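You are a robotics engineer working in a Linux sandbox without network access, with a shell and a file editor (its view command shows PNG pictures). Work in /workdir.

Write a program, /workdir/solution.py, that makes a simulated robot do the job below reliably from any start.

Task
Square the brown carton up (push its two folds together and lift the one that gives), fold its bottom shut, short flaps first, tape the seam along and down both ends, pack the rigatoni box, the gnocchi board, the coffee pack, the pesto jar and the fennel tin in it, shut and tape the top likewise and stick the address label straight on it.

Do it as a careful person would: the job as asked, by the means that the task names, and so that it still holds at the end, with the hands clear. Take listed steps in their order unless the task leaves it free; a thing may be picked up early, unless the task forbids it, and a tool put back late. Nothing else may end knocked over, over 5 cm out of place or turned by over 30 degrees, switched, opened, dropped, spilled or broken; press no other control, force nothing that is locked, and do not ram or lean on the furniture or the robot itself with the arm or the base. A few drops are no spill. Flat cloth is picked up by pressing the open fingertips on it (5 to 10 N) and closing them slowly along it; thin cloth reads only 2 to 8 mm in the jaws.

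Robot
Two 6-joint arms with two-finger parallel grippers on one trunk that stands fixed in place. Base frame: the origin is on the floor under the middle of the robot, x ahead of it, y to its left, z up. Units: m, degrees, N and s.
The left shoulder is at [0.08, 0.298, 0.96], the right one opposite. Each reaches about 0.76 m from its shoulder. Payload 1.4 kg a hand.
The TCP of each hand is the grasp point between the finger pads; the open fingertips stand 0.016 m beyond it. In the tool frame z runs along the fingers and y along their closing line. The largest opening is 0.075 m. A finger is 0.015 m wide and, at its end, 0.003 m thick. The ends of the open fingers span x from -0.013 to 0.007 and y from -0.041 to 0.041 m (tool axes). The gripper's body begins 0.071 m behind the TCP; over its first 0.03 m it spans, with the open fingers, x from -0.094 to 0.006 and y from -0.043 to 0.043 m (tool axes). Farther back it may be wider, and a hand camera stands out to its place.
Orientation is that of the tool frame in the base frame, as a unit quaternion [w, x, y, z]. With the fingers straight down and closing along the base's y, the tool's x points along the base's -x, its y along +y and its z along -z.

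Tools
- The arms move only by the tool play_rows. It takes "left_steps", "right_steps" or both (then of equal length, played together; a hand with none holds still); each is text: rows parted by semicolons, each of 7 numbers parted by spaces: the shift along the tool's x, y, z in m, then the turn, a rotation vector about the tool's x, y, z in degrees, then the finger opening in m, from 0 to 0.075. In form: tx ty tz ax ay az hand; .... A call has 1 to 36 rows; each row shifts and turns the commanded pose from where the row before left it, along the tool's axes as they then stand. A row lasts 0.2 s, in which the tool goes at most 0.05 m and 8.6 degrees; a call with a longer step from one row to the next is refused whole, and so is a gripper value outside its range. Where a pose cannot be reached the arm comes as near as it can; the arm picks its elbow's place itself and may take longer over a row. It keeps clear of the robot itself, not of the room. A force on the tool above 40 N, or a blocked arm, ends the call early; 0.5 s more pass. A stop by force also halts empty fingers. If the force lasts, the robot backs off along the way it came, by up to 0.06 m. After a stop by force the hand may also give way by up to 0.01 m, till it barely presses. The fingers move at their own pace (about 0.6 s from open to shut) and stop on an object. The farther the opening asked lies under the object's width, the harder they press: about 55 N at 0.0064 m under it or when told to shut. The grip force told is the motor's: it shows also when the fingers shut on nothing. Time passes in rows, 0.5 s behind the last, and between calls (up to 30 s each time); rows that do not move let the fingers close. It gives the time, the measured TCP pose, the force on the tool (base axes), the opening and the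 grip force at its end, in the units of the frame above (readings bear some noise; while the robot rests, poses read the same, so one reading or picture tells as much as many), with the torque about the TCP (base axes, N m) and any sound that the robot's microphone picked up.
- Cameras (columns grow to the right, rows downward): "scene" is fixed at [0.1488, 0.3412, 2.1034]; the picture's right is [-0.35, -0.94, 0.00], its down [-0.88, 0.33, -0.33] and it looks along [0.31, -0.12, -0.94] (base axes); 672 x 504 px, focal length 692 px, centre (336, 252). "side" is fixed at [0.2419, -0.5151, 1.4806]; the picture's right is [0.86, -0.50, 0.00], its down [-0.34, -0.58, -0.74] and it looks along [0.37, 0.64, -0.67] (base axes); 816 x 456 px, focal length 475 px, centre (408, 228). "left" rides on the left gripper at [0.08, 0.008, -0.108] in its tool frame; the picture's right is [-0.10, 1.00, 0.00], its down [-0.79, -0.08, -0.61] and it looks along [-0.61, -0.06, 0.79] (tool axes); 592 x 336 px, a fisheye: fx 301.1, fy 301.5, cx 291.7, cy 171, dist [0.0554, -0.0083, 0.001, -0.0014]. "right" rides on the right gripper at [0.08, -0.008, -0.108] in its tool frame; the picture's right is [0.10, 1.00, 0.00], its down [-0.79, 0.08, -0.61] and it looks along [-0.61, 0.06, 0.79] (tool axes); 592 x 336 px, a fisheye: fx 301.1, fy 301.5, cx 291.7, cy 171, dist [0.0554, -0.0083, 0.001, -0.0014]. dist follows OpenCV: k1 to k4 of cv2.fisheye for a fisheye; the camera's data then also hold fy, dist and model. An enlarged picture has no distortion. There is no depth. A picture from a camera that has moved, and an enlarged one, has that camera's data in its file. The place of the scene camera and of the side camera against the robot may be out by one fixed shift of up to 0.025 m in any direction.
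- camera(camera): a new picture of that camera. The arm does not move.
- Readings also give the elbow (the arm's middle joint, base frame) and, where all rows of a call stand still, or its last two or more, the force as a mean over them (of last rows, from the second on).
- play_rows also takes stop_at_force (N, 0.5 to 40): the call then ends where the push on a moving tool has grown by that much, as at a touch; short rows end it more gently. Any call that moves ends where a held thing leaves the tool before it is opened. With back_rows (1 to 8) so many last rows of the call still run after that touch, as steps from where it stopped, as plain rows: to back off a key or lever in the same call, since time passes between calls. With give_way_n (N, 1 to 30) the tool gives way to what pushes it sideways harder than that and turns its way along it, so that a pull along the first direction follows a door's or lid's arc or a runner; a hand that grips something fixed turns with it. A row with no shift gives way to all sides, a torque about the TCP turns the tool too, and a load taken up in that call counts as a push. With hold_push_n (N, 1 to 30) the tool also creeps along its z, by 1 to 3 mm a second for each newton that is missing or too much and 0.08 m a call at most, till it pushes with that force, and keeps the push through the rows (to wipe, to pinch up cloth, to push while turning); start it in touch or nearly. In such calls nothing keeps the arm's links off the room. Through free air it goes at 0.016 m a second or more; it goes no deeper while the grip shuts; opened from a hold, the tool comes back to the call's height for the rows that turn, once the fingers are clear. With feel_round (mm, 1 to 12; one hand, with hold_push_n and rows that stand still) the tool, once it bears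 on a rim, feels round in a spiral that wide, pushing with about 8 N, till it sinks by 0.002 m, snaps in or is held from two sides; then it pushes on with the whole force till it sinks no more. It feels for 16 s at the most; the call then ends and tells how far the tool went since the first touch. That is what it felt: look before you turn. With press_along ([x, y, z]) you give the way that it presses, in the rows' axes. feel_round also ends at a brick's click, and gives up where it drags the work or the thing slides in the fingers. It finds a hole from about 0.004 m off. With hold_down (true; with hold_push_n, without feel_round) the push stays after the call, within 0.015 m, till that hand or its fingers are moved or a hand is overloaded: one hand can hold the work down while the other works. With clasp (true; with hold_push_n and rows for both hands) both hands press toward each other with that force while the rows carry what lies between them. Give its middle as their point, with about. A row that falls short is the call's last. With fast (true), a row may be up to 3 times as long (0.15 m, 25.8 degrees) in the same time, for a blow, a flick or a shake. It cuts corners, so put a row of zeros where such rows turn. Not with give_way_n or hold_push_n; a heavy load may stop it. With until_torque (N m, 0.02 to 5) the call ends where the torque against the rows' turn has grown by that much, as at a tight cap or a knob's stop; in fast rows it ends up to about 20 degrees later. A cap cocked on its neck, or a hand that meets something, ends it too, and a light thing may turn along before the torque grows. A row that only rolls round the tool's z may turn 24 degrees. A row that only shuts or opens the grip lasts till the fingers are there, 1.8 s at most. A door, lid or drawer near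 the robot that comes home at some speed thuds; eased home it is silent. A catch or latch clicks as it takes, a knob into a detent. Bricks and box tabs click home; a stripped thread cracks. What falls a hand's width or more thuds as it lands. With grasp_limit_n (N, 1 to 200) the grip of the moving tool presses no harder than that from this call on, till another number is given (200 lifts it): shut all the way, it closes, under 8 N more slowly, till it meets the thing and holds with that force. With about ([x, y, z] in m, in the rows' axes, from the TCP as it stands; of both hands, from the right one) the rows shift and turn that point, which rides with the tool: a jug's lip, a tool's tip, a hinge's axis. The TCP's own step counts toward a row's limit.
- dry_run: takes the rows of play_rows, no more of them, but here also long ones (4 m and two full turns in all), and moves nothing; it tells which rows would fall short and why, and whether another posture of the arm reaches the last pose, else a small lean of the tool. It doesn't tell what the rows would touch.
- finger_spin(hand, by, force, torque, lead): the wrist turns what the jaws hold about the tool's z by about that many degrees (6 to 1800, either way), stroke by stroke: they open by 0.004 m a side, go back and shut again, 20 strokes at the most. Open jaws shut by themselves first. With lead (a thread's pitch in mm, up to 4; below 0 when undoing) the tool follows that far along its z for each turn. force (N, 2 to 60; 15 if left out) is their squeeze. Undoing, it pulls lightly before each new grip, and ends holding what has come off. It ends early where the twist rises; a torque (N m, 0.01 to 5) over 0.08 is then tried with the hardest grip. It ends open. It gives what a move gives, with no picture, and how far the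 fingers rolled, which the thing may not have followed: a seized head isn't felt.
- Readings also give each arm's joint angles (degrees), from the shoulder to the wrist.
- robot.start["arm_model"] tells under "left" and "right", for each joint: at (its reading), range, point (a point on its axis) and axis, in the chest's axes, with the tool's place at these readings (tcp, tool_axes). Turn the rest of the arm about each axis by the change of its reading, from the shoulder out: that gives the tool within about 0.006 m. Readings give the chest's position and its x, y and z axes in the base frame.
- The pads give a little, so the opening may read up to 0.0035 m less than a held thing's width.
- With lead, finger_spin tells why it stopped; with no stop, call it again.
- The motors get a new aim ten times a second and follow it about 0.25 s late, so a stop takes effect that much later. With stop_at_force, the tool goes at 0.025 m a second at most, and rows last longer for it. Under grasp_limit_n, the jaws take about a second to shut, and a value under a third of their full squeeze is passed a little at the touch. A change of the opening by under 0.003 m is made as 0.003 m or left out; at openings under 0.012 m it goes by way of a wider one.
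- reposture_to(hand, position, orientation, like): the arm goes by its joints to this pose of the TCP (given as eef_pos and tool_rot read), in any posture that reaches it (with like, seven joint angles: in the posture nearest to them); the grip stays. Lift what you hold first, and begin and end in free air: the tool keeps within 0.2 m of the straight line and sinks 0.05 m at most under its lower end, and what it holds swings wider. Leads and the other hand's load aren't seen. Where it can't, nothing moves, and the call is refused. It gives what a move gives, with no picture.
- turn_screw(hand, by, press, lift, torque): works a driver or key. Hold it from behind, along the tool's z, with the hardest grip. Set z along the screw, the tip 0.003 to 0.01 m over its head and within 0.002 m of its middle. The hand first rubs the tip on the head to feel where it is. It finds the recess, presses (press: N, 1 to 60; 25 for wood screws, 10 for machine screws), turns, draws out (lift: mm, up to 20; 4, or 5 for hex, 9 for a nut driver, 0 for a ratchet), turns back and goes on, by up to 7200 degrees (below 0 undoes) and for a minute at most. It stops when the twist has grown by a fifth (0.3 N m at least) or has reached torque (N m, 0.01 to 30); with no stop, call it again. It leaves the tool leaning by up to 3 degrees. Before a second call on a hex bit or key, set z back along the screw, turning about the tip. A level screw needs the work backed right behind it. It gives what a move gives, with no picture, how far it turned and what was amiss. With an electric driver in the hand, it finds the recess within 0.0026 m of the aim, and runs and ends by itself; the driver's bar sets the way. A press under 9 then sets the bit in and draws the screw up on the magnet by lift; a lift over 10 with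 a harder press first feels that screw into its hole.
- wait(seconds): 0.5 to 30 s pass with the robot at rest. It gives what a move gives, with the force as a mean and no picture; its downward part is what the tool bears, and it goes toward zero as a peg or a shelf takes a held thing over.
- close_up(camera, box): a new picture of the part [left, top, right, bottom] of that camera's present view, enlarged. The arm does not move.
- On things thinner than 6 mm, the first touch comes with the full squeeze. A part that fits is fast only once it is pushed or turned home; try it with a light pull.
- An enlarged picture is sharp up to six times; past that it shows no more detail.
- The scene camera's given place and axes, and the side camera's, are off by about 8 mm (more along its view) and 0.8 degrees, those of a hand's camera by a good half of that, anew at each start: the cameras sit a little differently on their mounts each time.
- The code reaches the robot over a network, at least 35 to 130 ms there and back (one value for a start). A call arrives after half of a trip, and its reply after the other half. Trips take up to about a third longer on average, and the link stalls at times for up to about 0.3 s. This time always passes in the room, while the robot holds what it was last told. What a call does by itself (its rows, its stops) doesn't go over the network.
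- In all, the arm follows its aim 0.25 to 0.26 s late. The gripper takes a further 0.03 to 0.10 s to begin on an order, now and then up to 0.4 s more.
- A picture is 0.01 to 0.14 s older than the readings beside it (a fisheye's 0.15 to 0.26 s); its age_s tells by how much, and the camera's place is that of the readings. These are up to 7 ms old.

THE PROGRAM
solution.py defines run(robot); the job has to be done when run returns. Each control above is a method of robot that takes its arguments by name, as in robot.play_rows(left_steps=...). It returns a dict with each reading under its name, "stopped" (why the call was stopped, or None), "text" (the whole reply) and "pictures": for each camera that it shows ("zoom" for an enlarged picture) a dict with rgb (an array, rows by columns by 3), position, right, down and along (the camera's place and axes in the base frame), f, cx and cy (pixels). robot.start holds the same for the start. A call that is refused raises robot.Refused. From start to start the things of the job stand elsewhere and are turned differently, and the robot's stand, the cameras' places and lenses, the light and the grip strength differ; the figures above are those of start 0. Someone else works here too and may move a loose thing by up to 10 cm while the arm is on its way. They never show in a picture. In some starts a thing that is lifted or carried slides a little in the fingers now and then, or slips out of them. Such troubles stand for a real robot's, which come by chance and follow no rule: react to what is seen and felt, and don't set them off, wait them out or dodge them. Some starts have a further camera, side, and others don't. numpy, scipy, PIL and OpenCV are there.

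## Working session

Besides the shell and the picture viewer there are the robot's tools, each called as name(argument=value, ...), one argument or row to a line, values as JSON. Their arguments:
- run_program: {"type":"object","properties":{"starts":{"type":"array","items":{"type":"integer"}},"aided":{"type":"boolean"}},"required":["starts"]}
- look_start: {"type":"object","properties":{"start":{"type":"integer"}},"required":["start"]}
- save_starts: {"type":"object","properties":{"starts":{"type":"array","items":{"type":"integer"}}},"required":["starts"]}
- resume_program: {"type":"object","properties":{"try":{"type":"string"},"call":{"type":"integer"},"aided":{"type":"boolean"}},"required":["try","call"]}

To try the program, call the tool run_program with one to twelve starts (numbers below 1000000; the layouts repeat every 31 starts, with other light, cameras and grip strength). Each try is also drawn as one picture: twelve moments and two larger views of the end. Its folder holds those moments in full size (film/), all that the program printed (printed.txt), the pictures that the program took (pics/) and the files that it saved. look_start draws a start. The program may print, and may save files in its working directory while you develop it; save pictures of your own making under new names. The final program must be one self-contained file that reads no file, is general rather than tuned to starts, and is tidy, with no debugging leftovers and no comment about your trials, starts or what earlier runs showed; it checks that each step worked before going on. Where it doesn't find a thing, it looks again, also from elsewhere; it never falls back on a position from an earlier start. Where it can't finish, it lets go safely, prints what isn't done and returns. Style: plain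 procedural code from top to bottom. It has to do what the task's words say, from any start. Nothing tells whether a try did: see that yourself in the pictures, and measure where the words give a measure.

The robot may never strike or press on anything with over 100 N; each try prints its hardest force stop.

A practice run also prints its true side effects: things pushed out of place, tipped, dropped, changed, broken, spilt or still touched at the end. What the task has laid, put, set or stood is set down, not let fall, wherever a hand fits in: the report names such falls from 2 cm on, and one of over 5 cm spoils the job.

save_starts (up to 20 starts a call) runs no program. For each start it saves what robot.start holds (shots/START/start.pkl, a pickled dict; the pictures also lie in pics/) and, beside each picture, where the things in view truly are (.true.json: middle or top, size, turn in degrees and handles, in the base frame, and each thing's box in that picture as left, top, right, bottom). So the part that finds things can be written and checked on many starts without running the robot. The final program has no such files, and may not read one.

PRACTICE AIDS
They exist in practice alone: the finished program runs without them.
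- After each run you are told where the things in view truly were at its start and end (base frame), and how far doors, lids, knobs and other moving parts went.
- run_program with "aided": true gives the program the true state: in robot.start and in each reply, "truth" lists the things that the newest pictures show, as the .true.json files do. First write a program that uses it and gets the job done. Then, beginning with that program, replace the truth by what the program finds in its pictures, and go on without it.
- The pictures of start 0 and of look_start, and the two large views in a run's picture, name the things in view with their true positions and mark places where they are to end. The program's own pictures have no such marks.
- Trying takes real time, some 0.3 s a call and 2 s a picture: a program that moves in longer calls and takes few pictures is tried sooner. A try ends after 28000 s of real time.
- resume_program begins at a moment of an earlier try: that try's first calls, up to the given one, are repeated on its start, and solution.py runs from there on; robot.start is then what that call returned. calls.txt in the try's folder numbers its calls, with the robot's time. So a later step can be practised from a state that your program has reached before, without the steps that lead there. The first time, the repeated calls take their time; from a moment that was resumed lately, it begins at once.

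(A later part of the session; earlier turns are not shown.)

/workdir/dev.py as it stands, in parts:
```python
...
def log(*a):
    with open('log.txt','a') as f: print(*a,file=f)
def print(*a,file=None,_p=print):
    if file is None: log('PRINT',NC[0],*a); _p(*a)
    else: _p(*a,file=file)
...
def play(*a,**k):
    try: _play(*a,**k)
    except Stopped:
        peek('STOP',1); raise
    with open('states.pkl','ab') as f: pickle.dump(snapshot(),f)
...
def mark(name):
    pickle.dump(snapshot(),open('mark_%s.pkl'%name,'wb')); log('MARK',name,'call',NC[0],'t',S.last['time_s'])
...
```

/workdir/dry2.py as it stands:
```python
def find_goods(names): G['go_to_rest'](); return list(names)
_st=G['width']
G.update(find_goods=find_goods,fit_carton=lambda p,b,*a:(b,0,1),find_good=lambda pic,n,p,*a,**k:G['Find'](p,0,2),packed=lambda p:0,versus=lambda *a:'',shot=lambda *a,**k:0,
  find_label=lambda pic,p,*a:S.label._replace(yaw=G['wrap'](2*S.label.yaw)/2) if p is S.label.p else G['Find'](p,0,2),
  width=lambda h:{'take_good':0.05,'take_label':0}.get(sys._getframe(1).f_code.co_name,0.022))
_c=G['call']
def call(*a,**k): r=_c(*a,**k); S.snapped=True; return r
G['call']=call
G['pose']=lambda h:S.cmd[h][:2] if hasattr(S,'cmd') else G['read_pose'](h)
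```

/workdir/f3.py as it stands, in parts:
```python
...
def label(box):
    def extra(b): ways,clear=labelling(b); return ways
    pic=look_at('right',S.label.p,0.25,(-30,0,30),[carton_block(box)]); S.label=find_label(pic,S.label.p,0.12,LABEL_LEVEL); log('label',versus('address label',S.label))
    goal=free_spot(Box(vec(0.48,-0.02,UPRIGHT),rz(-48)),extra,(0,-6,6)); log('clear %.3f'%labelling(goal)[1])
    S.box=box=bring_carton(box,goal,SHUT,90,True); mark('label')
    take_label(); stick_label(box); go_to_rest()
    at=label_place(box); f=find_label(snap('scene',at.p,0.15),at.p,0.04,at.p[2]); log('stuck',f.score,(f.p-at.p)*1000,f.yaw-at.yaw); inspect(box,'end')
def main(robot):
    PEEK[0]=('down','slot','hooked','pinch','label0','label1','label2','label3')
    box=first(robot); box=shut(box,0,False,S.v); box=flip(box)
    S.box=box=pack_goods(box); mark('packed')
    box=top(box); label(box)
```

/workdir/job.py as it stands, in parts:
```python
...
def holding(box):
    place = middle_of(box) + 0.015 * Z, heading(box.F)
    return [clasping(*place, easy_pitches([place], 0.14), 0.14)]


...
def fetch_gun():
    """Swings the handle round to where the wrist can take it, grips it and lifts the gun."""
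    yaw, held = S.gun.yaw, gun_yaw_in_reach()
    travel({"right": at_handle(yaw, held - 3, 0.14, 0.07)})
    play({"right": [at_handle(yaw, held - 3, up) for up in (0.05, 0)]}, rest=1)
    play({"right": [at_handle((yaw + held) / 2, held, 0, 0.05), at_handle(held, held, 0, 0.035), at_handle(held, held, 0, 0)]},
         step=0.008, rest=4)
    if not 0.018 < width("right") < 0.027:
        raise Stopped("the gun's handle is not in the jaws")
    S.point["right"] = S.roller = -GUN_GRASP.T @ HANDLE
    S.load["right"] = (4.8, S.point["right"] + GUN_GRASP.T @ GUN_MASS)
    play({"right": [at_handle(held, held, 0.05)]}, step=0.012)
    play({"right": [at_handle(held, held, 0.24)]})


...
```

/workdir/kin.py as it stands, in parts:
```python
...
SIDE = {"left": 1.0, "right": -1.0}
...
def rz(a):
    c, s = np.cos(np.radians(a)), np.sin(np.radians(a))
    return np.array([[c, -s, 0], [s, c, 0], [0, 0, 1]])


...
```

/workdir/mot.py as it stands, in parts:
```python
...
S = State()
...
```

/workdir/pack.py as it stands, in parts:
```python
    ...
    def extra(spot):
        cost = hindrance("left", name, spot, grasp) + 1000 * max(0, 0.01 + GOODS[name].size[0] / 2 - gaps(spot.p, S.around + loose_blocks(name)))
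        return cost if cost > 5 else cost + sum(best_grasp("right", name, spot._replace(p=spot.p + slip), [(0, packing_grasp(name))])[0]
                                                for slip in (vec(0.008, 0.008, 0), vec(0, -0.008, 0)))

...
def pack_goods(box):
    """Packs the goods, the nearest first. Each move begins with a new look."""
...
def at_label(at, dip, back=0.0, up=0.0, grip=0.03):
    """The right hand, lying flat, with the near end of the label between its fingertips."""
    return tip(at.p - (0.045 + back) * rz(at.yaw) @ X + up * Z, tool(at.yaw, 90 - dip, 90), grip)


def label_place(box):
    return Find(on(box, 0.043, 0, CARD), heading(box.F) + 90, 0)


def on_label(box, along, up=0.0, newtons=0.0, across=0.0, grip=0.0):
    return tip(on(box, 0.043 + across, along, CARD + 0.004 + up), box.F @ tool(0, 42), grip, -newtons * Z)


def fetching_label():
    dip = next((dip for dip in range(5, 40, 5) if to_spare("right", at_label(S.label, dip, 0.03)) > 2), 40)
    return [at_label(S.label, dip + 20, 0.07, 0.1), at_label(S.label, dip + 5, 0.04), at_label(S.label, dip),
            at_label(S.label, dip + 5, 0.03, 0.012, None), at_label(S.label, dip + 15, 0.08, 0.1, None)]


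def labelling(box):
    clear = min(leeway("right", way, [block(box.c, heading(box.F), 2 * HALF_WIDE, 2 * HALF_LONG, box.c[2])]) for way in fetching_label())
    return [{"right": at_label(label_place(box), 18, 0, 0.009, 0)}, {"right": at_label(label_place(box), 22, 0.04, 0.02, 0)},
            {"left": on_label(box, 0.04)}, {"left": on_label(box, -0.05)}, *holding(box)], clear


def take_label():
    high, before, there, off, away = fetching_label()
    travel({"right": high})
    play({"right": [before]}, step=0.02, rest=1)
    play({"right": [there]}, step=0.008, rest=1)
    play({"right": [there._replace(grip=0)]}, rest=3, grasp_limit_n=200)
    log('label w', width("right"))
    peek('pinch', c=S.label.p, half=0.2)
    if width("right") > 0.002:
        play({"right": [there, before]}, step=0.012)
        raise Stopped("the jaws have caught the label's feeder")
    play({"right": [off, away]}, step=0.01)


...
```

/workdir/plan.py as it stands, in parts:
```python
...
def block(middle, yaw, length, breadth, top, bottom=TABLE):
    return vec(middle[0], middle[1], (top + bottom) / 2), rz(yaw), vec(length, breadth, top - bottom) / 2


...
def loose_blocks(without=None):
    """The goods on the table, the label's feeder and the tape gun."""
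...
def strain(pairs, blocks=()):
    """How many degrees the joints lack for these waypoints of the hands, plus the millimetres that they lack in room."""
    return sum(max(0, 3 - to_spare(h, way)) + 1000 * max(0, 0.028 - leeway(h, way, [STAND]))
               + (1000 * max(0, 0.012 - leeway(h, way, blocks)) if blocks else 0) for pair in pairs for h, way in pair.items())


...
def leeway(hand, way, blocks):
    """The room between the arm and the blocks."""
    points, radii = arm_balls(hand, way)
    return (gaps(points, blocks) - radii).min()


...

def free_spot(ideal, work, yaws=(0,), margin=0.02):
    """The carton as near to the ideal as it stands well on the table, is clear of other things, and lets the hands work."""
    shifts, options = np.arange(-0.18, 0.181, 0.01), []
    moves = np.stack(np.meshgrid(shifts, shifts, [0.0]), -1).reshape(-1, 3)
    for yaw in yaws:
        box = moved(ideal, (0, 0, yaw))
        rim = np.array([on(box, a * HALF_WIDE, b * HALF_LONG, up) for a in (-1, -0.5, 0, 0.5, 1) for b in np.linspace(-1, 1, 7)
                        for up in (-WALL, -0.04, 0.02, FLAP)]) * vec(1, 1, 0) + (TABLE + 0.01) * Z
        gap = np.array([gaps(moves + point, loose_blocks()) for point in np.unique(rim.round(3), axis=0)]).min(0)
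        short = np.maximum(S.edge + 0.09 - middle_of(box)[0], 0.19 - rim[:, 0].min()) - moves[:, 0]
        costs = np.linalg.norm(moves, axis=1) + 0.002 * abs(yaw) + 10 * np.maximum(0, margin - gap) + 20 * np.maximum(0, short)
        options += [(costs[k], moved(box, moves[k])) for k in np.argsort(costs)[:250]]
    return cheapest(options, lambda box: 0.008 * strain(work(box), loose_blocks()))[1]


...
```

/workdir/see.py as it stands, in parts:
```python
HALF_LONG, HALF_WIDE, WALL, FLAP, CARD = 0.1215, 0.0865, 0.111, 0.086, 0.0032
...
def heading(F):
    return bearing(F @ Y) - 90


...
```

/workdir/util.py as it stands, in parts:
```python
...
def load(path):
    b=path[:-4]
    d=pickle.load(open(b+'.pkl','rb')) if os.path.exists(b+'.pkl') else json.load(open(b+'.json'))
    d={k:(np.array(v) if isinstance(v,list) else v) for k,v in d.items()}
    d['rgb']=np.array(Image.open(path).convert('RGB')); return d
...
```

```bash
cd /workdir && cat see.py; cat build.py lg.sh tr.sh dry.py
```

```text
HALF_LONG, HALF_WIDE, WALL, FLAP, CARD = 0.1215, 0.0865, 0.111, 0.086, 0.0032
Box = namedtuple("Box", "c F")
Find = namedtuple("Find", "p yaw score")


def on(box, across, along, up):
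    """A point by the carton's own axes, from the middle of its upper rim."""
    return box.c + box.F @ vec(across, along, up)


def heading(F):
    return bearing(F @ Y) - 90


def project(pic, P):
    c = (np.asarray(P, float) - pic["position"]) @ np.array([pic["right"], pic["down"], pic["along"]]).T
    if pic.get("model") == "fisheye":
        r = np.hypot(c[..., 0], c[..., 1]) + 1e-9
        t = np.minimum(np.arctan2(r, c[..., 2]), 1.5)
        k = t * (1 + sum(d * t ** (2 * i + 2) for i, d in enumerate(pic["dist"]))) / r
    else:
        k = 1 / np.maximum(c[..., 2], 1e-6)
    return np.stack([pic["cx"] + pic["f"] * k * c[..., 0], pic["cy"] + pic.get("fy", pic["f"]) * k * c[..., 1]], -1)


def sample(image, uv):
    uv = np.clip(uv - 0.5, -9, 9999).astype(np.float32)
    return cv2.remap(image, uv[..., 0], uv[..., 1], cv2.INTER_LINEAR)


def shifted(pic, position, spin):
    return dict(pic, position=position, **{axis: spin @ pic[axis] for axis in ("right", "down", "along")})


def placed(pic, errors):
    """The picture with its camera where these errors put it. The last six are those of the camera's mount."""
    pic = pic.get("raw", pic)
    position, spin = pic["position"] + errors[-6:-3], turn(errors[-3:])
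    if pic["name"] in SIDE:
        p0, R0 = pic["read"]
        p1, R1 = true_pose(pic["name"], p0, R0, errors)
        position, spin = p1 + R1 @ R0.T @ (pic["position"] - p0) + R1 @ errors[-6:-3], R1 @ spin @ R0.T
    return dict(shifted(pic, position, spin), raw=pic)


def developed(pic, camera):
    """Takes the colour cast out of a picture, blacks out the camera's own hand and places the camera."""
    pic = dict(pic, name=camera, red=pic["rgb"][..., 0], read=read_pose(camera) if camera in SIDE else None)
    view, rgb = placed(pic, S.errors[camera]), pic["rgb"].astype(np.float32) + 1
    if camera in SIDE:
        p, R = pose(camera)
        half, hidden = width(camera) / 2, np.zeros(pic["rgb"].shape[:2], np.uint8)
        finger = [vec(0.008, half, 0.018), vec(0.008, half + 0.006, 0.018), vec(-0.014, half, 0.018),
                  vec(-0.003, half + 0.034, -0.062), vec(-0.08, half + 0.034, -0.062), vec(-0.08, half, -0.062),
                  vec(0.008, half, -0.062), vec(-0.014, half + 0.006, 0.018)]
        plate = [vec(x, y, z) for x in (-0.09, 0.008) for y in (-0.048, 0.048) for z in (-0.095, -0.06)]
        for part in (finger, finger * vec(1, -1, 1), plate):
            cv2.fillConvexPoly(hidden, cv2.convexHull(project(view, p + np.array(part) @ R.T).astype(np.int32)), 1)
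        rgb[cv2.dilate(hidden, np.ones((15, 15), np.uint8)) > 0] = 0
    if camera not in S.white:
        table = np.stack(np.meshgrid(np.arange(0.33, 0.66, 0.01), np.arange(-0.5, 0.44, 0.01), [TABLE]), -1)[:, :, 0]
        colours = sample(rgb, project(view, table)).reshape(-1, 3)
        colours = colours[colours.min(1) > 1]
        white = np.median(colours[colours[:, 2] >= np.percentile(colours[:, 2], 75)], 0)
        S.white[camera] = white / white[1]
    pic["rgb"] = view["rgb"] = rgb / S.white[camera].astype(np.float32)
    return view


def snap(camera, middle=None, radius=0.3):
    """A new picture; from the scene camera, an enlarged one of what lies within the radius of the middle."""
    if middle is None or camera in SIDE:
        return developed(call("camera", camera=camera)["pictures"][camera], camera)
    whole = S.overview
    size = vec(*whole["rgb"].shape[1::-1])
    half = np.minimum(size / 2, size / size[1] * radius * whole["f"] / np.linalg.norm(middle - whole["position"]))
    centre = np.clip(project(placed(whole, S.errors[camera]), middle), half, size - half)
    box = [int(v) for v in (*(centre - half), *(centre + half))]
    return developed(call("close_up", camera=camera, box=box)["pictures"]["zoom"], camera)


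def adjust(misfit, x, spread, scale, rounds=3, prior=0.0):
    """Robust least squares for x, which is expected within the spread of the prior."""
    for _ in range(rounds):
        r = misfit(x)
        J = np.column_stack([(misfit(x + 0.001 * d) - r) / 0.001 for d in np.diag(spread)])
        w = 1 / (scale ** 2 + r ** 2)
        x = x - spread * np.linalg.solve(J.T @ (w[:, None] * J) + np.eye(len(x)), J.T @ (w * r) + (x - prior) / spread)
    return x


def slabs(box, shape):
    """Walls and flaps as a corner and three edges each.

    The shape is the angle between the walls, then how far the upper and the lower flaps are folded in:
    near, far, right, left."""
    across = 0.17 * vec(sin(shape[0]), -cos(shape[0]), 0)
    near = -across / 2 - 0.12 * Y
    parts = []
    for k, (start, run) in enumerate(((near + 0.24 * Y, -0.24 * Y), (near + across, 0.24 * Y),
                                      (near, across), (near + 0.24 * Y + across, -across))):
        along, low = unit(run), 0.004 * (k > 1)
        out = np.cross(along, Z)
        parts.append([start - 0.0025 * along - low * Z, run + 0.005 * along, (2 * low - WALL) * Z, CARD * out])
        for angle, hinge, up in ((shape[1 + k], -low * Z, Z), (shape[5 + k], (low - WALL) * Z, -Z)):
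            face = sin(angle) * up + cos(angle) * out
            parts.append([start + hinge + 0.001 * along + CARD / 2 * (out - face), run - 0.002 * along,
                          FLAP * (cos(angle) * up - sin(angle) * out), CARD * face])
    parts = np.array(parts) @ box.F.T
    parts[:, 0] += box.c
    if box.F[2, 0] > 0.5:
        parts[:, 0, 2] += TABLE + CARD + 0.085 * sin(shape[0]) - box.c[2]
    return parts


RIM = np.array([(1, *where, side) for t in np.linspace(0.08, 0.92, 8) for end in (0, 1) for side in (0, 1)
                for where in ((t, end), (end, t))])


def outline(pic, parts):
    """Points on the slabs' outline in a picture: their slab, their place on it and a step outward."""
    slab, spot = np.repeat(np.arange(len(parts)), len(RIM)), np.tile(RIM, (len(parts), 1))
    P = np.einsum("nk,nkj->nj", spot, parts[slab])
    edge = np.where(spot[:, 1:2] % 1 > 0, parts[slab, 1], parts[slab, 2])
    out = np.cross(edge, P - pic["position"])
    out *= np.sign((out * (P - parts[slab, 0] - parts[slab, 1:].sum(1) / 2)).sum(1, keepdims=True))
    out /= np.linalg.norm(out, axis=1, keepdims=True) + 1e-12
    inverse = np.linalg.inv(parts[:, 1:])
    eye = np.einsum("mj,mjk->mk", pic["position"] - parts[:, 0], inverse)
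    free = np.ones(len(P), bool)
    for step in (0.0002, 0.008):
        ray = np.einsum("nj,mjk->nmk", P + step * out - pic["position"], inverse) + 1e-12
        a, b = -eye / ray, (1 - eye) / ray
        free &= (np.minimum(a, b).max(2) > np.maximum(a, b).min(2)).all(1)
    uv = project(pic, P)
    along = project(pic, P + 0.01 * edge) - uv
    normal = along[:, ::-1] * vec(1, -1) / (np.linalg.norm(along, axis=1, keepdims=True) + 1e-12)
    normal *= np.sign((normal * (project(pic, P + 0.001 * out) - uv)).sum(1, keepdims=True))
    free &= sample(pic["rgb"], uv[None])[0].min(1) > 1
    return slab[free], spot[free], uv[free], normal[free]


def brownness(rgb):
    return (rgb[..., 0] - rgb[..., 2]) / (rgb.sum(-1) + 20)


def card_edges(pic, parts, reach):
    """Looks across the outline, so many pixels each way, for where brown card ends on a pale ground."""
    slab, spot, uv, normal = outline(pic, parts)
    if len(uv) == 0:
        return slab, spot, uv, normal, 0
    steps = np.arange(-reach - 4, reach + 4.01, 0.5)
    rgb = sample(pic["rgb"], uv[:, None] + steps[:, None] * normal[:, None])
    inner, outer = rgb[:, :-16], rgb[:, 16:]
    fits = (brownness(inner) > 0.11) & (brownness(outer) < 0.06) & (outer[..., 2] > 1.05 * inner[..., 2])
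    tint = rgb[..., 0] - 1.6 * rgb[..., 2]
    fall = (tint[:, :-4] - tint[:, 4:])[:, 5:-5]
    strength = fall[:, 1:-1] * fits
    rows, best = np.arange(len(uv)), (strength / (1 + (steps[8:-8] / reach) ** 2)).argmax(1)
    a, b, c = (fall[rows, best + k] for k in range(3))
    off = steps[8 + best] + 0.5 * np.clip(0.5 * (a - c) / np.minimum(a - 2 * b + c, -1e-6), -1, 1)
    good = strength[rows, best] > 12
    return slab[good], spot[good], (uv + off[:, None] * normal)[good], normal[good], len(uv)


def edge_misfit(pic, parts, edges):
    slab, spot, uv, normal, _ = edges
    return ((project(pic, np.einsum("nk,nkj->nj", spot, parts[slab])) - uv) * normal).sum(1)


def moved(box, by):
    """The carton shifted on the table and turned."""
    return Box(box.c + vec(by[0], by[1], 0), rz(by[2]) @ box.F)


FLAT = vec(2, 0, 0, 0, 0, 0, 0, 0, 0)
FINGER_END = vec(0.0047, 0.0398, 0.0148)
ARM_SPREAD = np.r_[[2.0] * 6, [0.012] * 3, [0.005] * 3, [0.5] * 3]
SCENE_SPREAD = np.r_[[0.018] * 3, [0.8] * 3]


def finger_ends(pic, errors):
    """Where the picture should show the ends of the wide open fingers."""
    p, R = true_pose(pic["name"], *pic["read"], errors)
    return project(placed(pic, errors), p + FINGER_END * [[1, -1, 1], [1, 1, 1]] @ R.T)


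def seen_finger_ends(pics):
    """The ends of the two dark shapes that stay in all pictures of one hand."""
    still = np.percentile([pic["red"] for pic in pics], 70, axis=0).astype(np.float32)
    ends = []
    for u, v in finger_ends(pics[0], np.zeros(15)).astype(int):
        part = cv2.resize(still[v - 30:v + 40, u - 40:u + 40], None, fx=4, fy=4)
        dark = part < (np.percentile(part, 2) + np.median(part)) / 2
        _, pieces, stats, _ = cv2.connectedComponentsWithStats(dark.astype(np.uint8))
        rows, columns = np.nonzero(pieces == 1 + stats[1:, cv2.CC_STAT_AREA].argmax())
        end = rows < rows.min() + 8
        ends.append((u - 40 + (columns[end].mean() + 0.5) / 4, v - 30 + (rows[end].mean() + 0.5) / 4))
    return np.array(ends)


def calibrate(pics, box):
    """Finds the errors of both arms and of the cameras from pictures of the flat carton; gives the carton."""
    parts, edges = slabs(box, FLAT), []
    for pic in pics:
        def loose(x):
            return shifted(pic, pic["position"] + x[:3], turn(x[3:]))
        x = np.zeros(6)
        for reach in (40, 30, 20, 10, 5, 3):
            found = card_edges(loose(x), parts, reach)
            x = adjust(lambda x: edge_misfit(loose(x), parts, found), x, np.r_[[0.015] * 3, [4.0] * 3], reach / 5)
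        edges.append(found)

    def unpacked(x):
        errors = {"left": x[:15], "right": x[15:30], "scene": x[30:36]}
        return errors, [placed(pic, errors[pic["name"]]) for pic in pics], slabs(moved(box, x[36:]), FLAT)

    def misfit(x):
        errors, views, parts = unpacked(x)
        fingers = [np.tile((finger_ends(own[h][0], errors[h]) - ends[h]).ravel(), 40) for h in SIDE]
        return np.concatenate([edge_misfit(view, parts, found) for view, found in zip(views, edges)] + fingers)

    own = {h: [pic for pic in pics if pic["name"] == h] for h in SIDE}
    ends = {h: seen_finger_ends(own[h]) for h in SIDE}
    x, spread = np.zeros(39), np.r_[ARM_SPREAD / 4, ARM_SPREAD / 4, SCENE_SPREAD, 0.05, 0.05, 5.0]
    for scale in (20, 8, 3, 1.5):
        x = adjust(misfit, x, spread, scale, 2)
    for reach in (8, 4):
        _, views, parts = unpacked(x)
        edges = [card_edges(view, parts, reach) for view in views]
        x = adjust(misfit, x, spread, 1.0, 2)
    S.errors, views, parts = unpacked(x)
    support = {name: sum((np.abs(edge_misfit(view, parts, found)) < 1.5).sum() for view, found in zip(views, edges)
                         if view["name"] == name) / (1 + sum(found[4] for view, found in zip(views, edges) if view["name"] == name))
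               for name in S.errors}
    return moved(box, x[36:]), support


def top_view(pic, middle, half, pixel):
    """The picture as seen from above on the level of the middle; rows run along x, columns along y."""
    xs, ys = (np.arange(-h, h + pixel / 2, pixel) for h in np.broadcast_to(half, 2))
    P = middle + np.stack(np.meshgrid(xs, ys, [0.0], indexing="ij"), -1)[:, :, 0]
    blur = 0.4 * pixel * pic["f"] / np.linalg.norm(middle - pic["position"])
    rgb, uv = pic["rgb"], project(pic, P)
    seen = cv2.erode((sample(rgb, uv).min(2) > 0.5).astype(np.uint8), np.ones((7, 7), np.uint8)) > 0
    return sample(cv2.GaussianBlur(rgb, (0, 0), max(blur, 0.3)), uv), seen, P


def edge_field(image):
    """The edges' directions, as the two parts of their doubled angle, and their strength."""
    gx, gy = (cv2.Sobel(image, cv2.CV_32F, *axis, scale=0.125).reshape(*image.shape[:2], -1) for axis in ((1, 0), (0, 1)))
    return (gx * gx - gy * gy).mean(2), (2 * gx * gy).mean(2), (gx * gx + gy * gy).mean(2)


def footprint(size, yaw):
    """The corners of a rectangle with two sides, or points round a disc with a diameter alone."""
    if len(size) == 1:
        return np.array([rz(a) @ X * size[0] / 2 for a in range(0, 360, 15)])
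    return np.array([rz(yaw) @ vec(a * size[0], b * size[1], 0) / 2 for a, b in ((1, 1), (-1, 1), (-1, -1), (1, -1))])


def stencil(points, pixel):
    """The hull of the points, and the band round it."""
    n = int(np.abs(points[:, :2]).max() / pixel) + 7
    fine = np.zeros((8 * n + 4, 8 * n + 4), np.uint8)
    cv2.fillConvexPoly(fine, cv2.convexHull(np.round(points[:, 1::-1] / pixel * 4 + 4 * n + 1.5).astype(np.int32)), 255)
    inside = cv2.resize(fine, None, fx=0.25, fy=0.25, interpolation=cv2.INTER_AREA).astype(np.float32) / 255
    return inside, cv2.dilate(inside, cv2.getStructuringElement(cv2.MORPH_ELLIPSE, (9, 9))) - inside


def match(pic, middle, half, pixel, size, colour, yaws, depth=0.0, allowed=None):
    """The best place for a level top of some colour, with sides of that depth. The score is 2 at the most."""
    rgb, seen, P = top_view(pic, middle, np.add(half, np.linalg.norm(size) / 2 + depth + 4 * pixel), pixel)
    a, b, strength = edge_field(cv2.GaussianBlur(np.log(rgb + 15), (0, 0), 0.7))
    a, b = (part * seen / (strength + 0.015 ** 2) for part in (a, b))
    tinted = colour(rgb) * seen
    within = (np.abs(P - middle)[..., :2] <= np.add(half, 1e-6)).all(2) & (True if allowed is None else allowed(P))
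    eye, best = pic["position"] - middle, Find(middle, 0.0, -9.0)
    for yaw in yaws if len(size) > 1 else [0]:
        top = footprint(size, yaw)
        inside, band = stencil(np.vstack([top, top + (eye - top) * depth / (eye[2] + depth)]), pixel)
        ka, kb, weight = edge_field(inside)
        score = sum(cv2.filter2D(image.astype(np.float32), -1, kernel, borderType=cv2.BORDER_CONSTANT) for image, kernel in
                    ((a, ka / weight.sum()), (b, kb / weight.sum()), (tinted, inside / inside.sum() - 0.5 * band / band.sum())))
        score = np.where(within, score, -9)
        at = np.unravel_index(score.argmax(), score.shape)
        if score[at] > best.score:
            best = Find(P[at], float(yaw), float(score[at]))
    return best


def tinted(green, blue):
    """A test for colours whose green and blue, as parts of their red, lie in these ranges."""
    def test(rgb):
        parts = (rgb[..., 1:] + 3) / (rgb[..., :1] + 3)
        low, high = np.transpose([green, blue])
        return np.clip(np.minimum(parts - low, high - parts) / 0.04 + 0.5, 0, 1).prod(-1)
    return test


def pale(rgb):
    brightness = cv2.dilate(rgb.min(2), np.ones((3, 3), np.uint8))
    return np.clip(brightness / (np.percentile(brightness, 92) + 1) * 4 - 2.4, 0, 1) * tinted((0.92, 1.1), (0.92, 1.15))(rgb)


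BROWN, RED = tinted((0.68, 0.87), (0.3, 0.66)), tinted((0.1, 0.68), (0.1, 0.64))
LABEL, LABEL_LEVEL = (0.114, 0.076), TABLE + 0.075
Good = namedtuple("Good", "size height depth colour")
GOODS = {"rigatoni box": Good((0.125, 0.052), 0.042, 0.042, tinted((0.8, 0.98), (0.66, 0.89))),
         "gnocchi board": Good((0.12, 0.052), 0.016, 0.016, tinted((0.68, 0.83), (0.36, 0.64))),
         "coffee pack": Good((0.085, 0.05), 0.04, 0.04, RED),
         "pesto jar": Good((0.05,), 0.053, 0.0, tinted((0.82, 0.97), (0.3, 0.66))),
         "fennel tin": Good((0.054,), 0.04, 0.0, tinted((0.97, 1.12), (1.025, 1.25)))}


def find_good(pic, name, near, half, level=TABLE, allowed=None):
    """Looks for one of the goods as it lies on that level, first roughly and then closely."""
    size, height, depth, colour = GOODS[name]
    middle = vec(near[0], near[1], level + height)
    rough = match(pic, middle, half, 0.003, size, colour, range(0, 180, 9), depth, allowed)
    return match(pic, rough.p, 0.016, 0.0012, size, colour, rough.yaw + np.arange(-10, 11, 2), depth)


def lying(middle, yaw, angle=90):
    """The carton on its side with its upper end toward the robot, for some angle between its walls."""
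    F = rz(yaw) @ ry(-90)
    return Box(vec(middle[0], middle[1], TABLE + CARD + 0.085 * sin(angle)) + WALL / 2 * F @ Z, F)


def middle_of(box):
    return on(box, 0, 0, -WALL / 2)


def find_flat_carton(pic):
    found = match(pic, vec(0.4, -0.1, TABLE + 0.007), (0.25, 0.3), 0.006, (0.28, 0.412), BROWN, range(-60, 61, 3))
    return lying(found.p, found.yaw, FLAT[0]) if found.score > 1.1 else None


def fit_carton(pics, box, shape, loose):
    """Fits the carton's place, and its shape within the loose degrees, to its outline in the pictures.

    The share of the outline that is seen where it should be tells how good the fit is."""
    def misfit(x):
        parts = slabs(moved(box, x), shape + x[3:])
        return np.concatenate([edge_misfit(pic, parts, found) / scale for pic, found, scale in zip(pics, edges, pixels)])

    pixels = [0.001 * pic["f"] / np.linalg.norm(middle_of(box) - pic["position"]) for pic in pics]
    x, spread = np.zeros(12), np.r_[0.02, 0.02, 8.0, loose] / 5 + 1e-6
    for millimetres in (45, 35, 25, 16, 10, 7, 5):
        edges = [card_edges(pic, slabs(moved(box, x), shape + x[3:]), max(3.0, millimetres * scale)) for pic, scale in zip(pics, pixels)]
        x = adjust(misfit, x, spread, max(1.5, millimetres / 5), 2)
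    return moved(box, x), shape + x[3:], (np.abs(misfit(x)) < 3).sum() / (1 + sum(found[4] for found in edges))


def near_table_edge(pic):
    """How far ahead the pale table top begins."""
    rgb, seen, P = top_view(pic, vec(0.35, -0.05, TABLE), (0.3, 0.5), 0.005)
    plain = (tinted((0.92, 1.08), (0.88, 1.12))(rgb) > 0.5) & (rgb[..., 2] > 0.6 * np.percentile(rgb[seen][:, 2], 85))
    share = (plain & seen).sum(1) / (seen.sum(1) + 1)
    return P[np.cumsum(share - 0.2).argmin(), 0, 0]


def find_hub(pic, near, half):
    """The red disc in the middle of the tape gun's roll."""
    rough = match(pic, vec(near[0], near[1], TABLE + 0.052), half, 0.003, (0.074,), RED, None)
    return match(pic, rough.p, 0.006, 0.001, (0.074,), RED, None)


def find_handle(pic, hub):
    """The tape gun's red handle; its yaw points toward the roll."""
    rough = match(pic, hub, 0.15, 0.003, (0.132, 0.024), RED, range(0, 180, 6), 0.035,
                  lambda P: np.abs(np.linalg.norm(P - hub, axis=-1) - 0.13) < 0.015)
    found = match(pic, rough.p, 0.012, 0.001, (0.132, 0.024), RED, rough.yaw + np.arange(-6, 7), 0.035)
    return found._replace(yaw=wrap(found.yaw + 180 * ((hub - found.p) @ rz(found.yaw) @ X < 0)))


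def find_label(pic, near, half, level):
    """The white label; its yaw is that of its length, away from the right shoulder."""
    rough = match(pic, vec(near[0], near[1], level), half, 0.003, LABEL, pale, range(0, 180, 6))
    found = match(pic, rough.p, 0.008, 0.0008, LABEL, pale, rough.yaw + np.arange(-6, 7))
    outward = bearing(found.p - vec(0.06, -0.3, 0))
    return found._replace(yaw=outward + wrap(2 * (found.yaw - outward)) / 2)
import sys,base64,zlib,pickle,os,glob
# usage: build.py exp.py [run_start markname|call]...
parts=open('parts.txt').read().split()
s=''.join(open(f).read() for f in parts)+open('dev.py').read()
R={}
for run,at in zip(sys.argv[2::2],sys.argv[3::2]):
    d=glob.glob('runs/%03d_*'%int(run.split('_')[0]))
    d=[x for x in d if '_' not in run or x.endswith('start'+run.split('_')[1])][0]
    if at.isdigit():
        f=open(d+'/states.pkl','rb'); st=None
        while True:
            try: x=pickle.load(f)
            except EOFError: break
            if x[0]<=int(at): st=x
        b=pickle.dumps(st)
    else: b=open(d+'/mark_%s.pkl'%at,'rb').read()
    n=pickle.loads(b)[0]; t=[float(l.split()[1]) for l in open(d+'/calls.txt') if l.split() and l.split()[0]==str(n)]
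    R[t[0] if t else 0]=base64.b64encode(zlib.compress(b)).decode(); print('resume',d,'at call',n,t)
s+='RESUME=%r\n'%R
s+=open('x.py').read()+open(sys.argv[1]).read()
compile(s,'solution.py','exec'); open('solution.py','w').write(s)
#!/bin/bash
# logs of all starts of a run: lg.sh [runNo] [grep -v pattern]
N=${1:-$(ls /workdir/runs | sort | tail -1 | cut -d_ -f1)}
for d in /workdir/runs/$(printf %03d $((10#$N)))_*; do echo "== ${d##*/}"; grep -v "${2:-^cal\|^survey}" $d/log.txt | sed 's/^  peek \([0-9]*\) /\1:/; s/^MARK \([a-z]*\) call \([0-9]*\) t \([0-9]*\).*/<\1 \2 \3s>/; s/  */ /g; s/\. / /g; s/\.\]/]/g; s/\[ /[/g; s/^ short /s/' | cut -c1-230 | paste -sd'|' | sed 's/|LOC/\nLOC/g; s/|FAIL/\nFAIL/; s/|EASED/\nEASED/g; s/|/; /g'; done; date
#!/bin/bash
# compact trace: tr.sh from to [rundir]
R=${3:-$(python3 -c "from util import *;print(last())")}
awk -v a=$1 -v b=$2 '/^[0-9]/{p=($1>=a && $1<=b)} p' $R/trace.txt | sed 's/ q \[.*//; s/{}//; s/ real=[0-9.]*//' | grep -v 'close_up\|camera' | cut -c1-170 | paste -sd' ' | sed 's/ \([0-9]* \(play_rows\|wait\|reposture_to\)\)/\n\1/g; s/play_rows//g; s/  */ /g; s/\. / /g; s/\.\]/]/g; s/\[ /[/g; s/ ff \[-\?0 -\?0 -\?0\]//g; s/!! None//g'
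# kinematic dry run: dry.py exp.py [layouts]
import sys,os,pickle,json,glob,subprocess
import numpy as np
subprocess.run(['python3','build.py',sys.argv[1]]); src=open('solution.py').read()
def things(n):
    T={}
    for x in glob.glob('/workdir/shots/%d/pics/*.true.json'%n): T.update({t['name']:t for t in json.load(open(x))['things']})
    return T
exec(open('lay.py').read().split('def corners')[0].split('\n',1)[1].replace("'shots/","'/workdir/shots/"))
D="/tmp/dry%d"%os.getpid(); os.makedirs(D); os.chdir(D)
def vec(*a): return np.array(a,float)
for n in ([int(a) for a in sys.argv[2:]] or range(31)):
    G={}; exec(src,G); rz=G['rz']; Rot=G['Rot']; S=G['S']; T=things(n)
    for f in glob.glob('*'): os.remove(f)
    class Fake:
        def __init__(s):
            s.start=pickle.load(open('/workdir/shots/%d/start.pkl'%n,'rb')); s.r={k:v for k,v in s.start.items() if k not in('pictures','truth')}; s.r.update(text='',stopped=None)
        def play_rows(s,**a):
            for h in G['SIDE']:
                if h+'_steps' in a:
                    p,R=S.sent[h]; q=Rot.from_matrix(R).as_quat(); rows=a[h+'_steps'].split(';')
                    s.r[h+'_eef_pos']=list(p); s.r[h+'_tool_rot']=[q[3],*q[:3]]; s.r[h+'_grip_width']=float(rows[-1].split()[-1]) or 0.022
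            s.r['time_s']=round(s.r['time_s']+0.2*len(rows)+0.6,1); return dict(s.r)
        def wait(s,seconds): s.r['time_s']+=seconds; return dict(s.r)
    c=T['brown carton']; yaw=c['yaw']+90
    flat=G['lying'](vec(*c['centre'])-0.085*rz(yaw)@G['Y'],yaw,2)
    lab=T['address label']; edge={0:.32,3:.315,5:.165,7:.21,9:.22,10:.27,14:.365,19:.18,24:.16,28:.215}.get(n,max(0.16,min(c['centre'][0]-0.17,lab['centre'][0]-0.42)))
    def study():
        G['play']({h:G['joint_path'](h,G['REST']) for h in G['SIDE']}); S.gauge=(np.eye(3),0,0)
        k=[len(G['study_postures'](h,flat)) for h in G['SIDE']] if os.environ.get('POST') else [10]
        if min(k)<10: G['log']('postures',k)
        return flat
    def survey(b):
        S.roller=-G['GUN_GRASP'].T@G['HANDLE']; S.edge=edge; S.goods={g:G['Find'](vec(*T[g]['centre'][:2],0.74+T[g]['size'][2]),T[g]['yaw'],2) for g in G['GOODS']}
        S.label=G['Find'](vec(*lab['centre']),lab['yaw']+90,2); S.gun=G['Find'](vec(edge+0.25,min(-0.36,max(-0.51,c['centre'][1]-0.41)),0.792),10,2)
        S.bounds=vec(max(0.68,S.edge+0.46),0.44); G['widen_bounds']()
    def locate(guesses,upper=(0,0,0,0),lower=0): box,angle=guesses[0]; G['watch'](box); G['log']('at','%.0f,%.0f/%.0f'%(*G['middle_of'](box)[:2]*100,G['heading'](box.F))) if np.abs(box.c-getattr(S,'was',0)).max()>0.001 else 0; S.was=box.c; return box,vec(angle,*upper,0,0,0,0),1
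    def find_gun(close): G['look_at']('right',S.gun.p+vec(-0.08,-0.03,0),0.27,(-80,100),S.around); return S.gun
    G.update(study_carton=study,survey=survey,locate=locate,find_gun=find_gun,snap=lambda *a,**k:None,peek=lambda *a,**k:None,mark=lambda *a:None,feel=lambda *a,**k:0.012,effort=lambda h:S.cmd[h].push,snapshot=lambda:0)
    if os.path.exists('/workdir/dry2.py'): exec(open('/workdir/dry2.py').read())
    G['run'](Fake())
    L=open('log.txt').read().split('\n'); W={}
    for l in L:
        if l.startswith('EASED'):
            w=l.split(); k=w[1][0]+':'+w[3][:8]; v=(int(w[-2][:-3]),int(w[-1][:-2])); W[k]=tuple(np.maximum(W.get(k,(0,0)),v))
    if len(sys.argv)==3: print('\n'.join(L))
    else: print(n,' '.join(l[3:].replace('  ',' ') for l in L if l.startswith('at ')),'|',' '.join('%s %d/%d'%(k,*v) for k,v in W.items() if k[2:]!='watch' and v[0]+v[1]>11),' '.join(l[5:] for l in L if l.startswith('plan') and int(l.split()[-1])>0),*[l for l in L if not l.startswith(('plan','END','EASED','at ','survey','gun','END','drop','edge','far wall','  short','  long',' c','cut','again','hover','w ','in ','label','stuck','spot'))])
```

```bash
cd /workdir && export OMP_NUM_THREADS=1 OPENBLAS_NUM_THREADS=1 && python3 - <<'E'
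import re
s=open('plan.py').read()
s=s.replace('def free_spot(ideal, work, yaws=(0,), margin=0.02):','def free_spot(ideal, work, yaws=(0,), extra=lambda box: 0):')
s=s.replace('10 * np.maximum(0, margin - gap)','10 * np.maximum(0, 0.02 - gap)')
s=s.replace('lambda box: 0.008 * strain(work(box), loose_blocks()))[1]','lambda box: 0.008 * (strain(work(box), loose_blocks()) + extra(box)))[1]')
open('plan.py','w').write(s)
s=open('pack.py').read()
a=s.index('def labelling(box):'); b=s.index('def take_label')
s=s[:a]+'''def labelling(box):
    return [{"right": at_label(label_place(box), 18, 0, 0.009, 0)}, {"right": at_label(label_place(box), 22, 0.04, 0.02, 0)},
            {"left": on_label(box, 0.04)}, {"left": on_label(box, -0.05)}, *holding(box)]


def in_the_way(box):
    """How many millimetres of room the shut carton takes from the hand that fetches the label."""
    shut = [block(box.c, heading(box.F), 2 * HALF_WIDE, 2 * HALF_LONG, box.c[2])]
    return 1000 * max(0, 0.025 - min(leeway("right", way, shut) for way in fetching_label()))


'''+s[b:]
open('pack.py','w').write(s)
s=open('job.py').read()
s=s.replace('''         step=0.008, rest=4)
    if not 0.018''','''         step=0.008, rest=4, grasp_limit_n=200)
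    if not 0.018''')
open('job.py','w').write(s)
s=open('f3.py').read()
s=s.replace("    def extra(b): ways,clear=labelling(b); return ways\n","")
s=s.replace("rz(-48)),extra,(0,-6,6)); log('clear %.3f'%labelling(goal)[1])","rz(-48)),labelling,(0,-6,6),in_the_way); log('clear %.0f'%in_the_way(goal))")
s=s.replace("S.box=box=pack_goods(box); mark('packed')","S.box=box=pack_goods(box); play({h:[S.cmd[h]] for h in SIDE},grasp_limit_n=200); mark('packed')")
open('f3.py','w').write(s)
E
cat x.py dry2.py; python3 dry.py f3.py 0 10 11 12 22 27 | cut -c1-400; python3 - <<'E'
import pickle
print([(n,int(abs(pickle.load(open('/workdir/shots/%d/start.pkl'%n,'rb'))['left_eef_pos'][0])*1e4)%4, 'side' in pickle.load(open('/workdir/shots/%d/start.pkl'%n,'rb'))['pictures']) for n in range(31)])
E
```

```text
def find_goods(names): G['go_to_rest'](); return list(names)
_st=G['width']
G.update(find_goods=find_goods,fit_carton=lambda p,b,*a:(b,0,1),find_good=lambda pic,n,p,*a,**k:G['Find'](p,0,2),packed=lambda p:0,versus=lambda *a:'',shot=lambda *a,**k:0,
  find_label=lambda pic,p,*a:S.label._replace(yaw=G['wrap'](2*S.label.yaw)/2) if p is S.label.p else G['Find'](p,0,2),
  width=lambda h:{'take_good':0.05,'take_label':0}.get(sys._getframe(1).f_code.co_name,0.022))
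_c=G['call']
def call(*a,**k): r=_c(*a,**k); S.snapped=True; return r
G['call']=call
G['pose']=lambda h:S.cmd[h][:2] if hasattr(S,'cmd') else G['read_pose'](h)
0 51,-2/0 51,-6/0 42,-4/0 42,-12/50 44,-8/0 44,-8/0 43,-17/0 42,-6/0 45,-11/50 47,1/-48 | r:break_cr 16/0 r:unclasp 23/0 r:lay_tape 12/0 l:cut 12/0 r:clasp 23/0 r:take_goo 24/0 r:stow 24/0  slide 0.11 clear 0 
10 49,-2/0 49,-5/0 42,-4/0 42,-12/50 44,-8/0 44,-8/0 43,-16/0 42,-6/0 45,-11/50 43,2/-48 | r:unclasp 23/0 l:cut 12/0 r:clasp 23/0 r:take_goo 25/0 r:stow 24/0 r:look_at 13/0  slide 0.1 clear 0 
11 46,-2/0 46,-4/0 42,-4/0 42,-12/50 44,-8/0 44,-8/0 43,-16/0 42,-6/0 45,-11/50 43,2/-48 | r:unclasp 23/0 l:cut 12/0 r:clasp 23/0 r:take_goo 25/0 r:stow 24/0  slide 0.09 clear 0 
12 43,-18/6 42,-10/6 42,-4/0 42,-12/50 44,-8/0 44,-8/0 43,-17/0 42,-6/0 45,-12/50 48,0/-48 | r:unclasp 23/0 l:cut 12/0 r:clasp 23/0 r:take_goo 25/0 r:stow 24/0 pes 6 slide 0.0 clear 0 
22 44,-1/20 45,-4/20 42,-4/0 42,-12/50 44,-8/0 44,-8/0 43,-15/0 42,-6/0 45,-11/50 44,6/-54 | r:break_cr 16/0 r:swing_wa 21/0 r:unclasp 23/0 l:cut 12/0 r:clasp 23/0 r:take_goo 24/0 r:stow 23/0 r:take_lab 16/0 r:stick_la 12/0  slide 0.11 clear 26 
27 45,-5/6 46,-6/6 42,-4/0 42,-12/50 44,-8/0 44,-8/0 43,-17/0 42,-6/0 45,-11/50 45,6/-48 | r:unclasp 23/0 l:cut 12/0 r:clasp 23/0 r:take_goo 24/0 r:stow 24/0  slide 0.09 clear 0 
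[(0, 1, True), (1, 2, True), (2, 2, True), (3, 0, True), (4, 3, True), (5, 0, True), (6, 1, True), (7, 1, True), (8, 1, True), (9, 3, True), (10, 2, True), (11, 3, True), (12, 3, True), (13, 1, True), (14, 2, True), (15, 1, True), (16, 0, True), (17, 3, True), (18, 2, True), (19, 0, True), (20, 1, True), (21, 1, True), (22, 1, True), (23, 0, True), (24, 1, True), (25, 2, True), (26, 2, True), (27, 1, True), (28, 2, True), (29, 3, True), (30, 3, True)]
```

```bash
cd /workdir && python3 build.py f3.py
```

```text
(no output)
```

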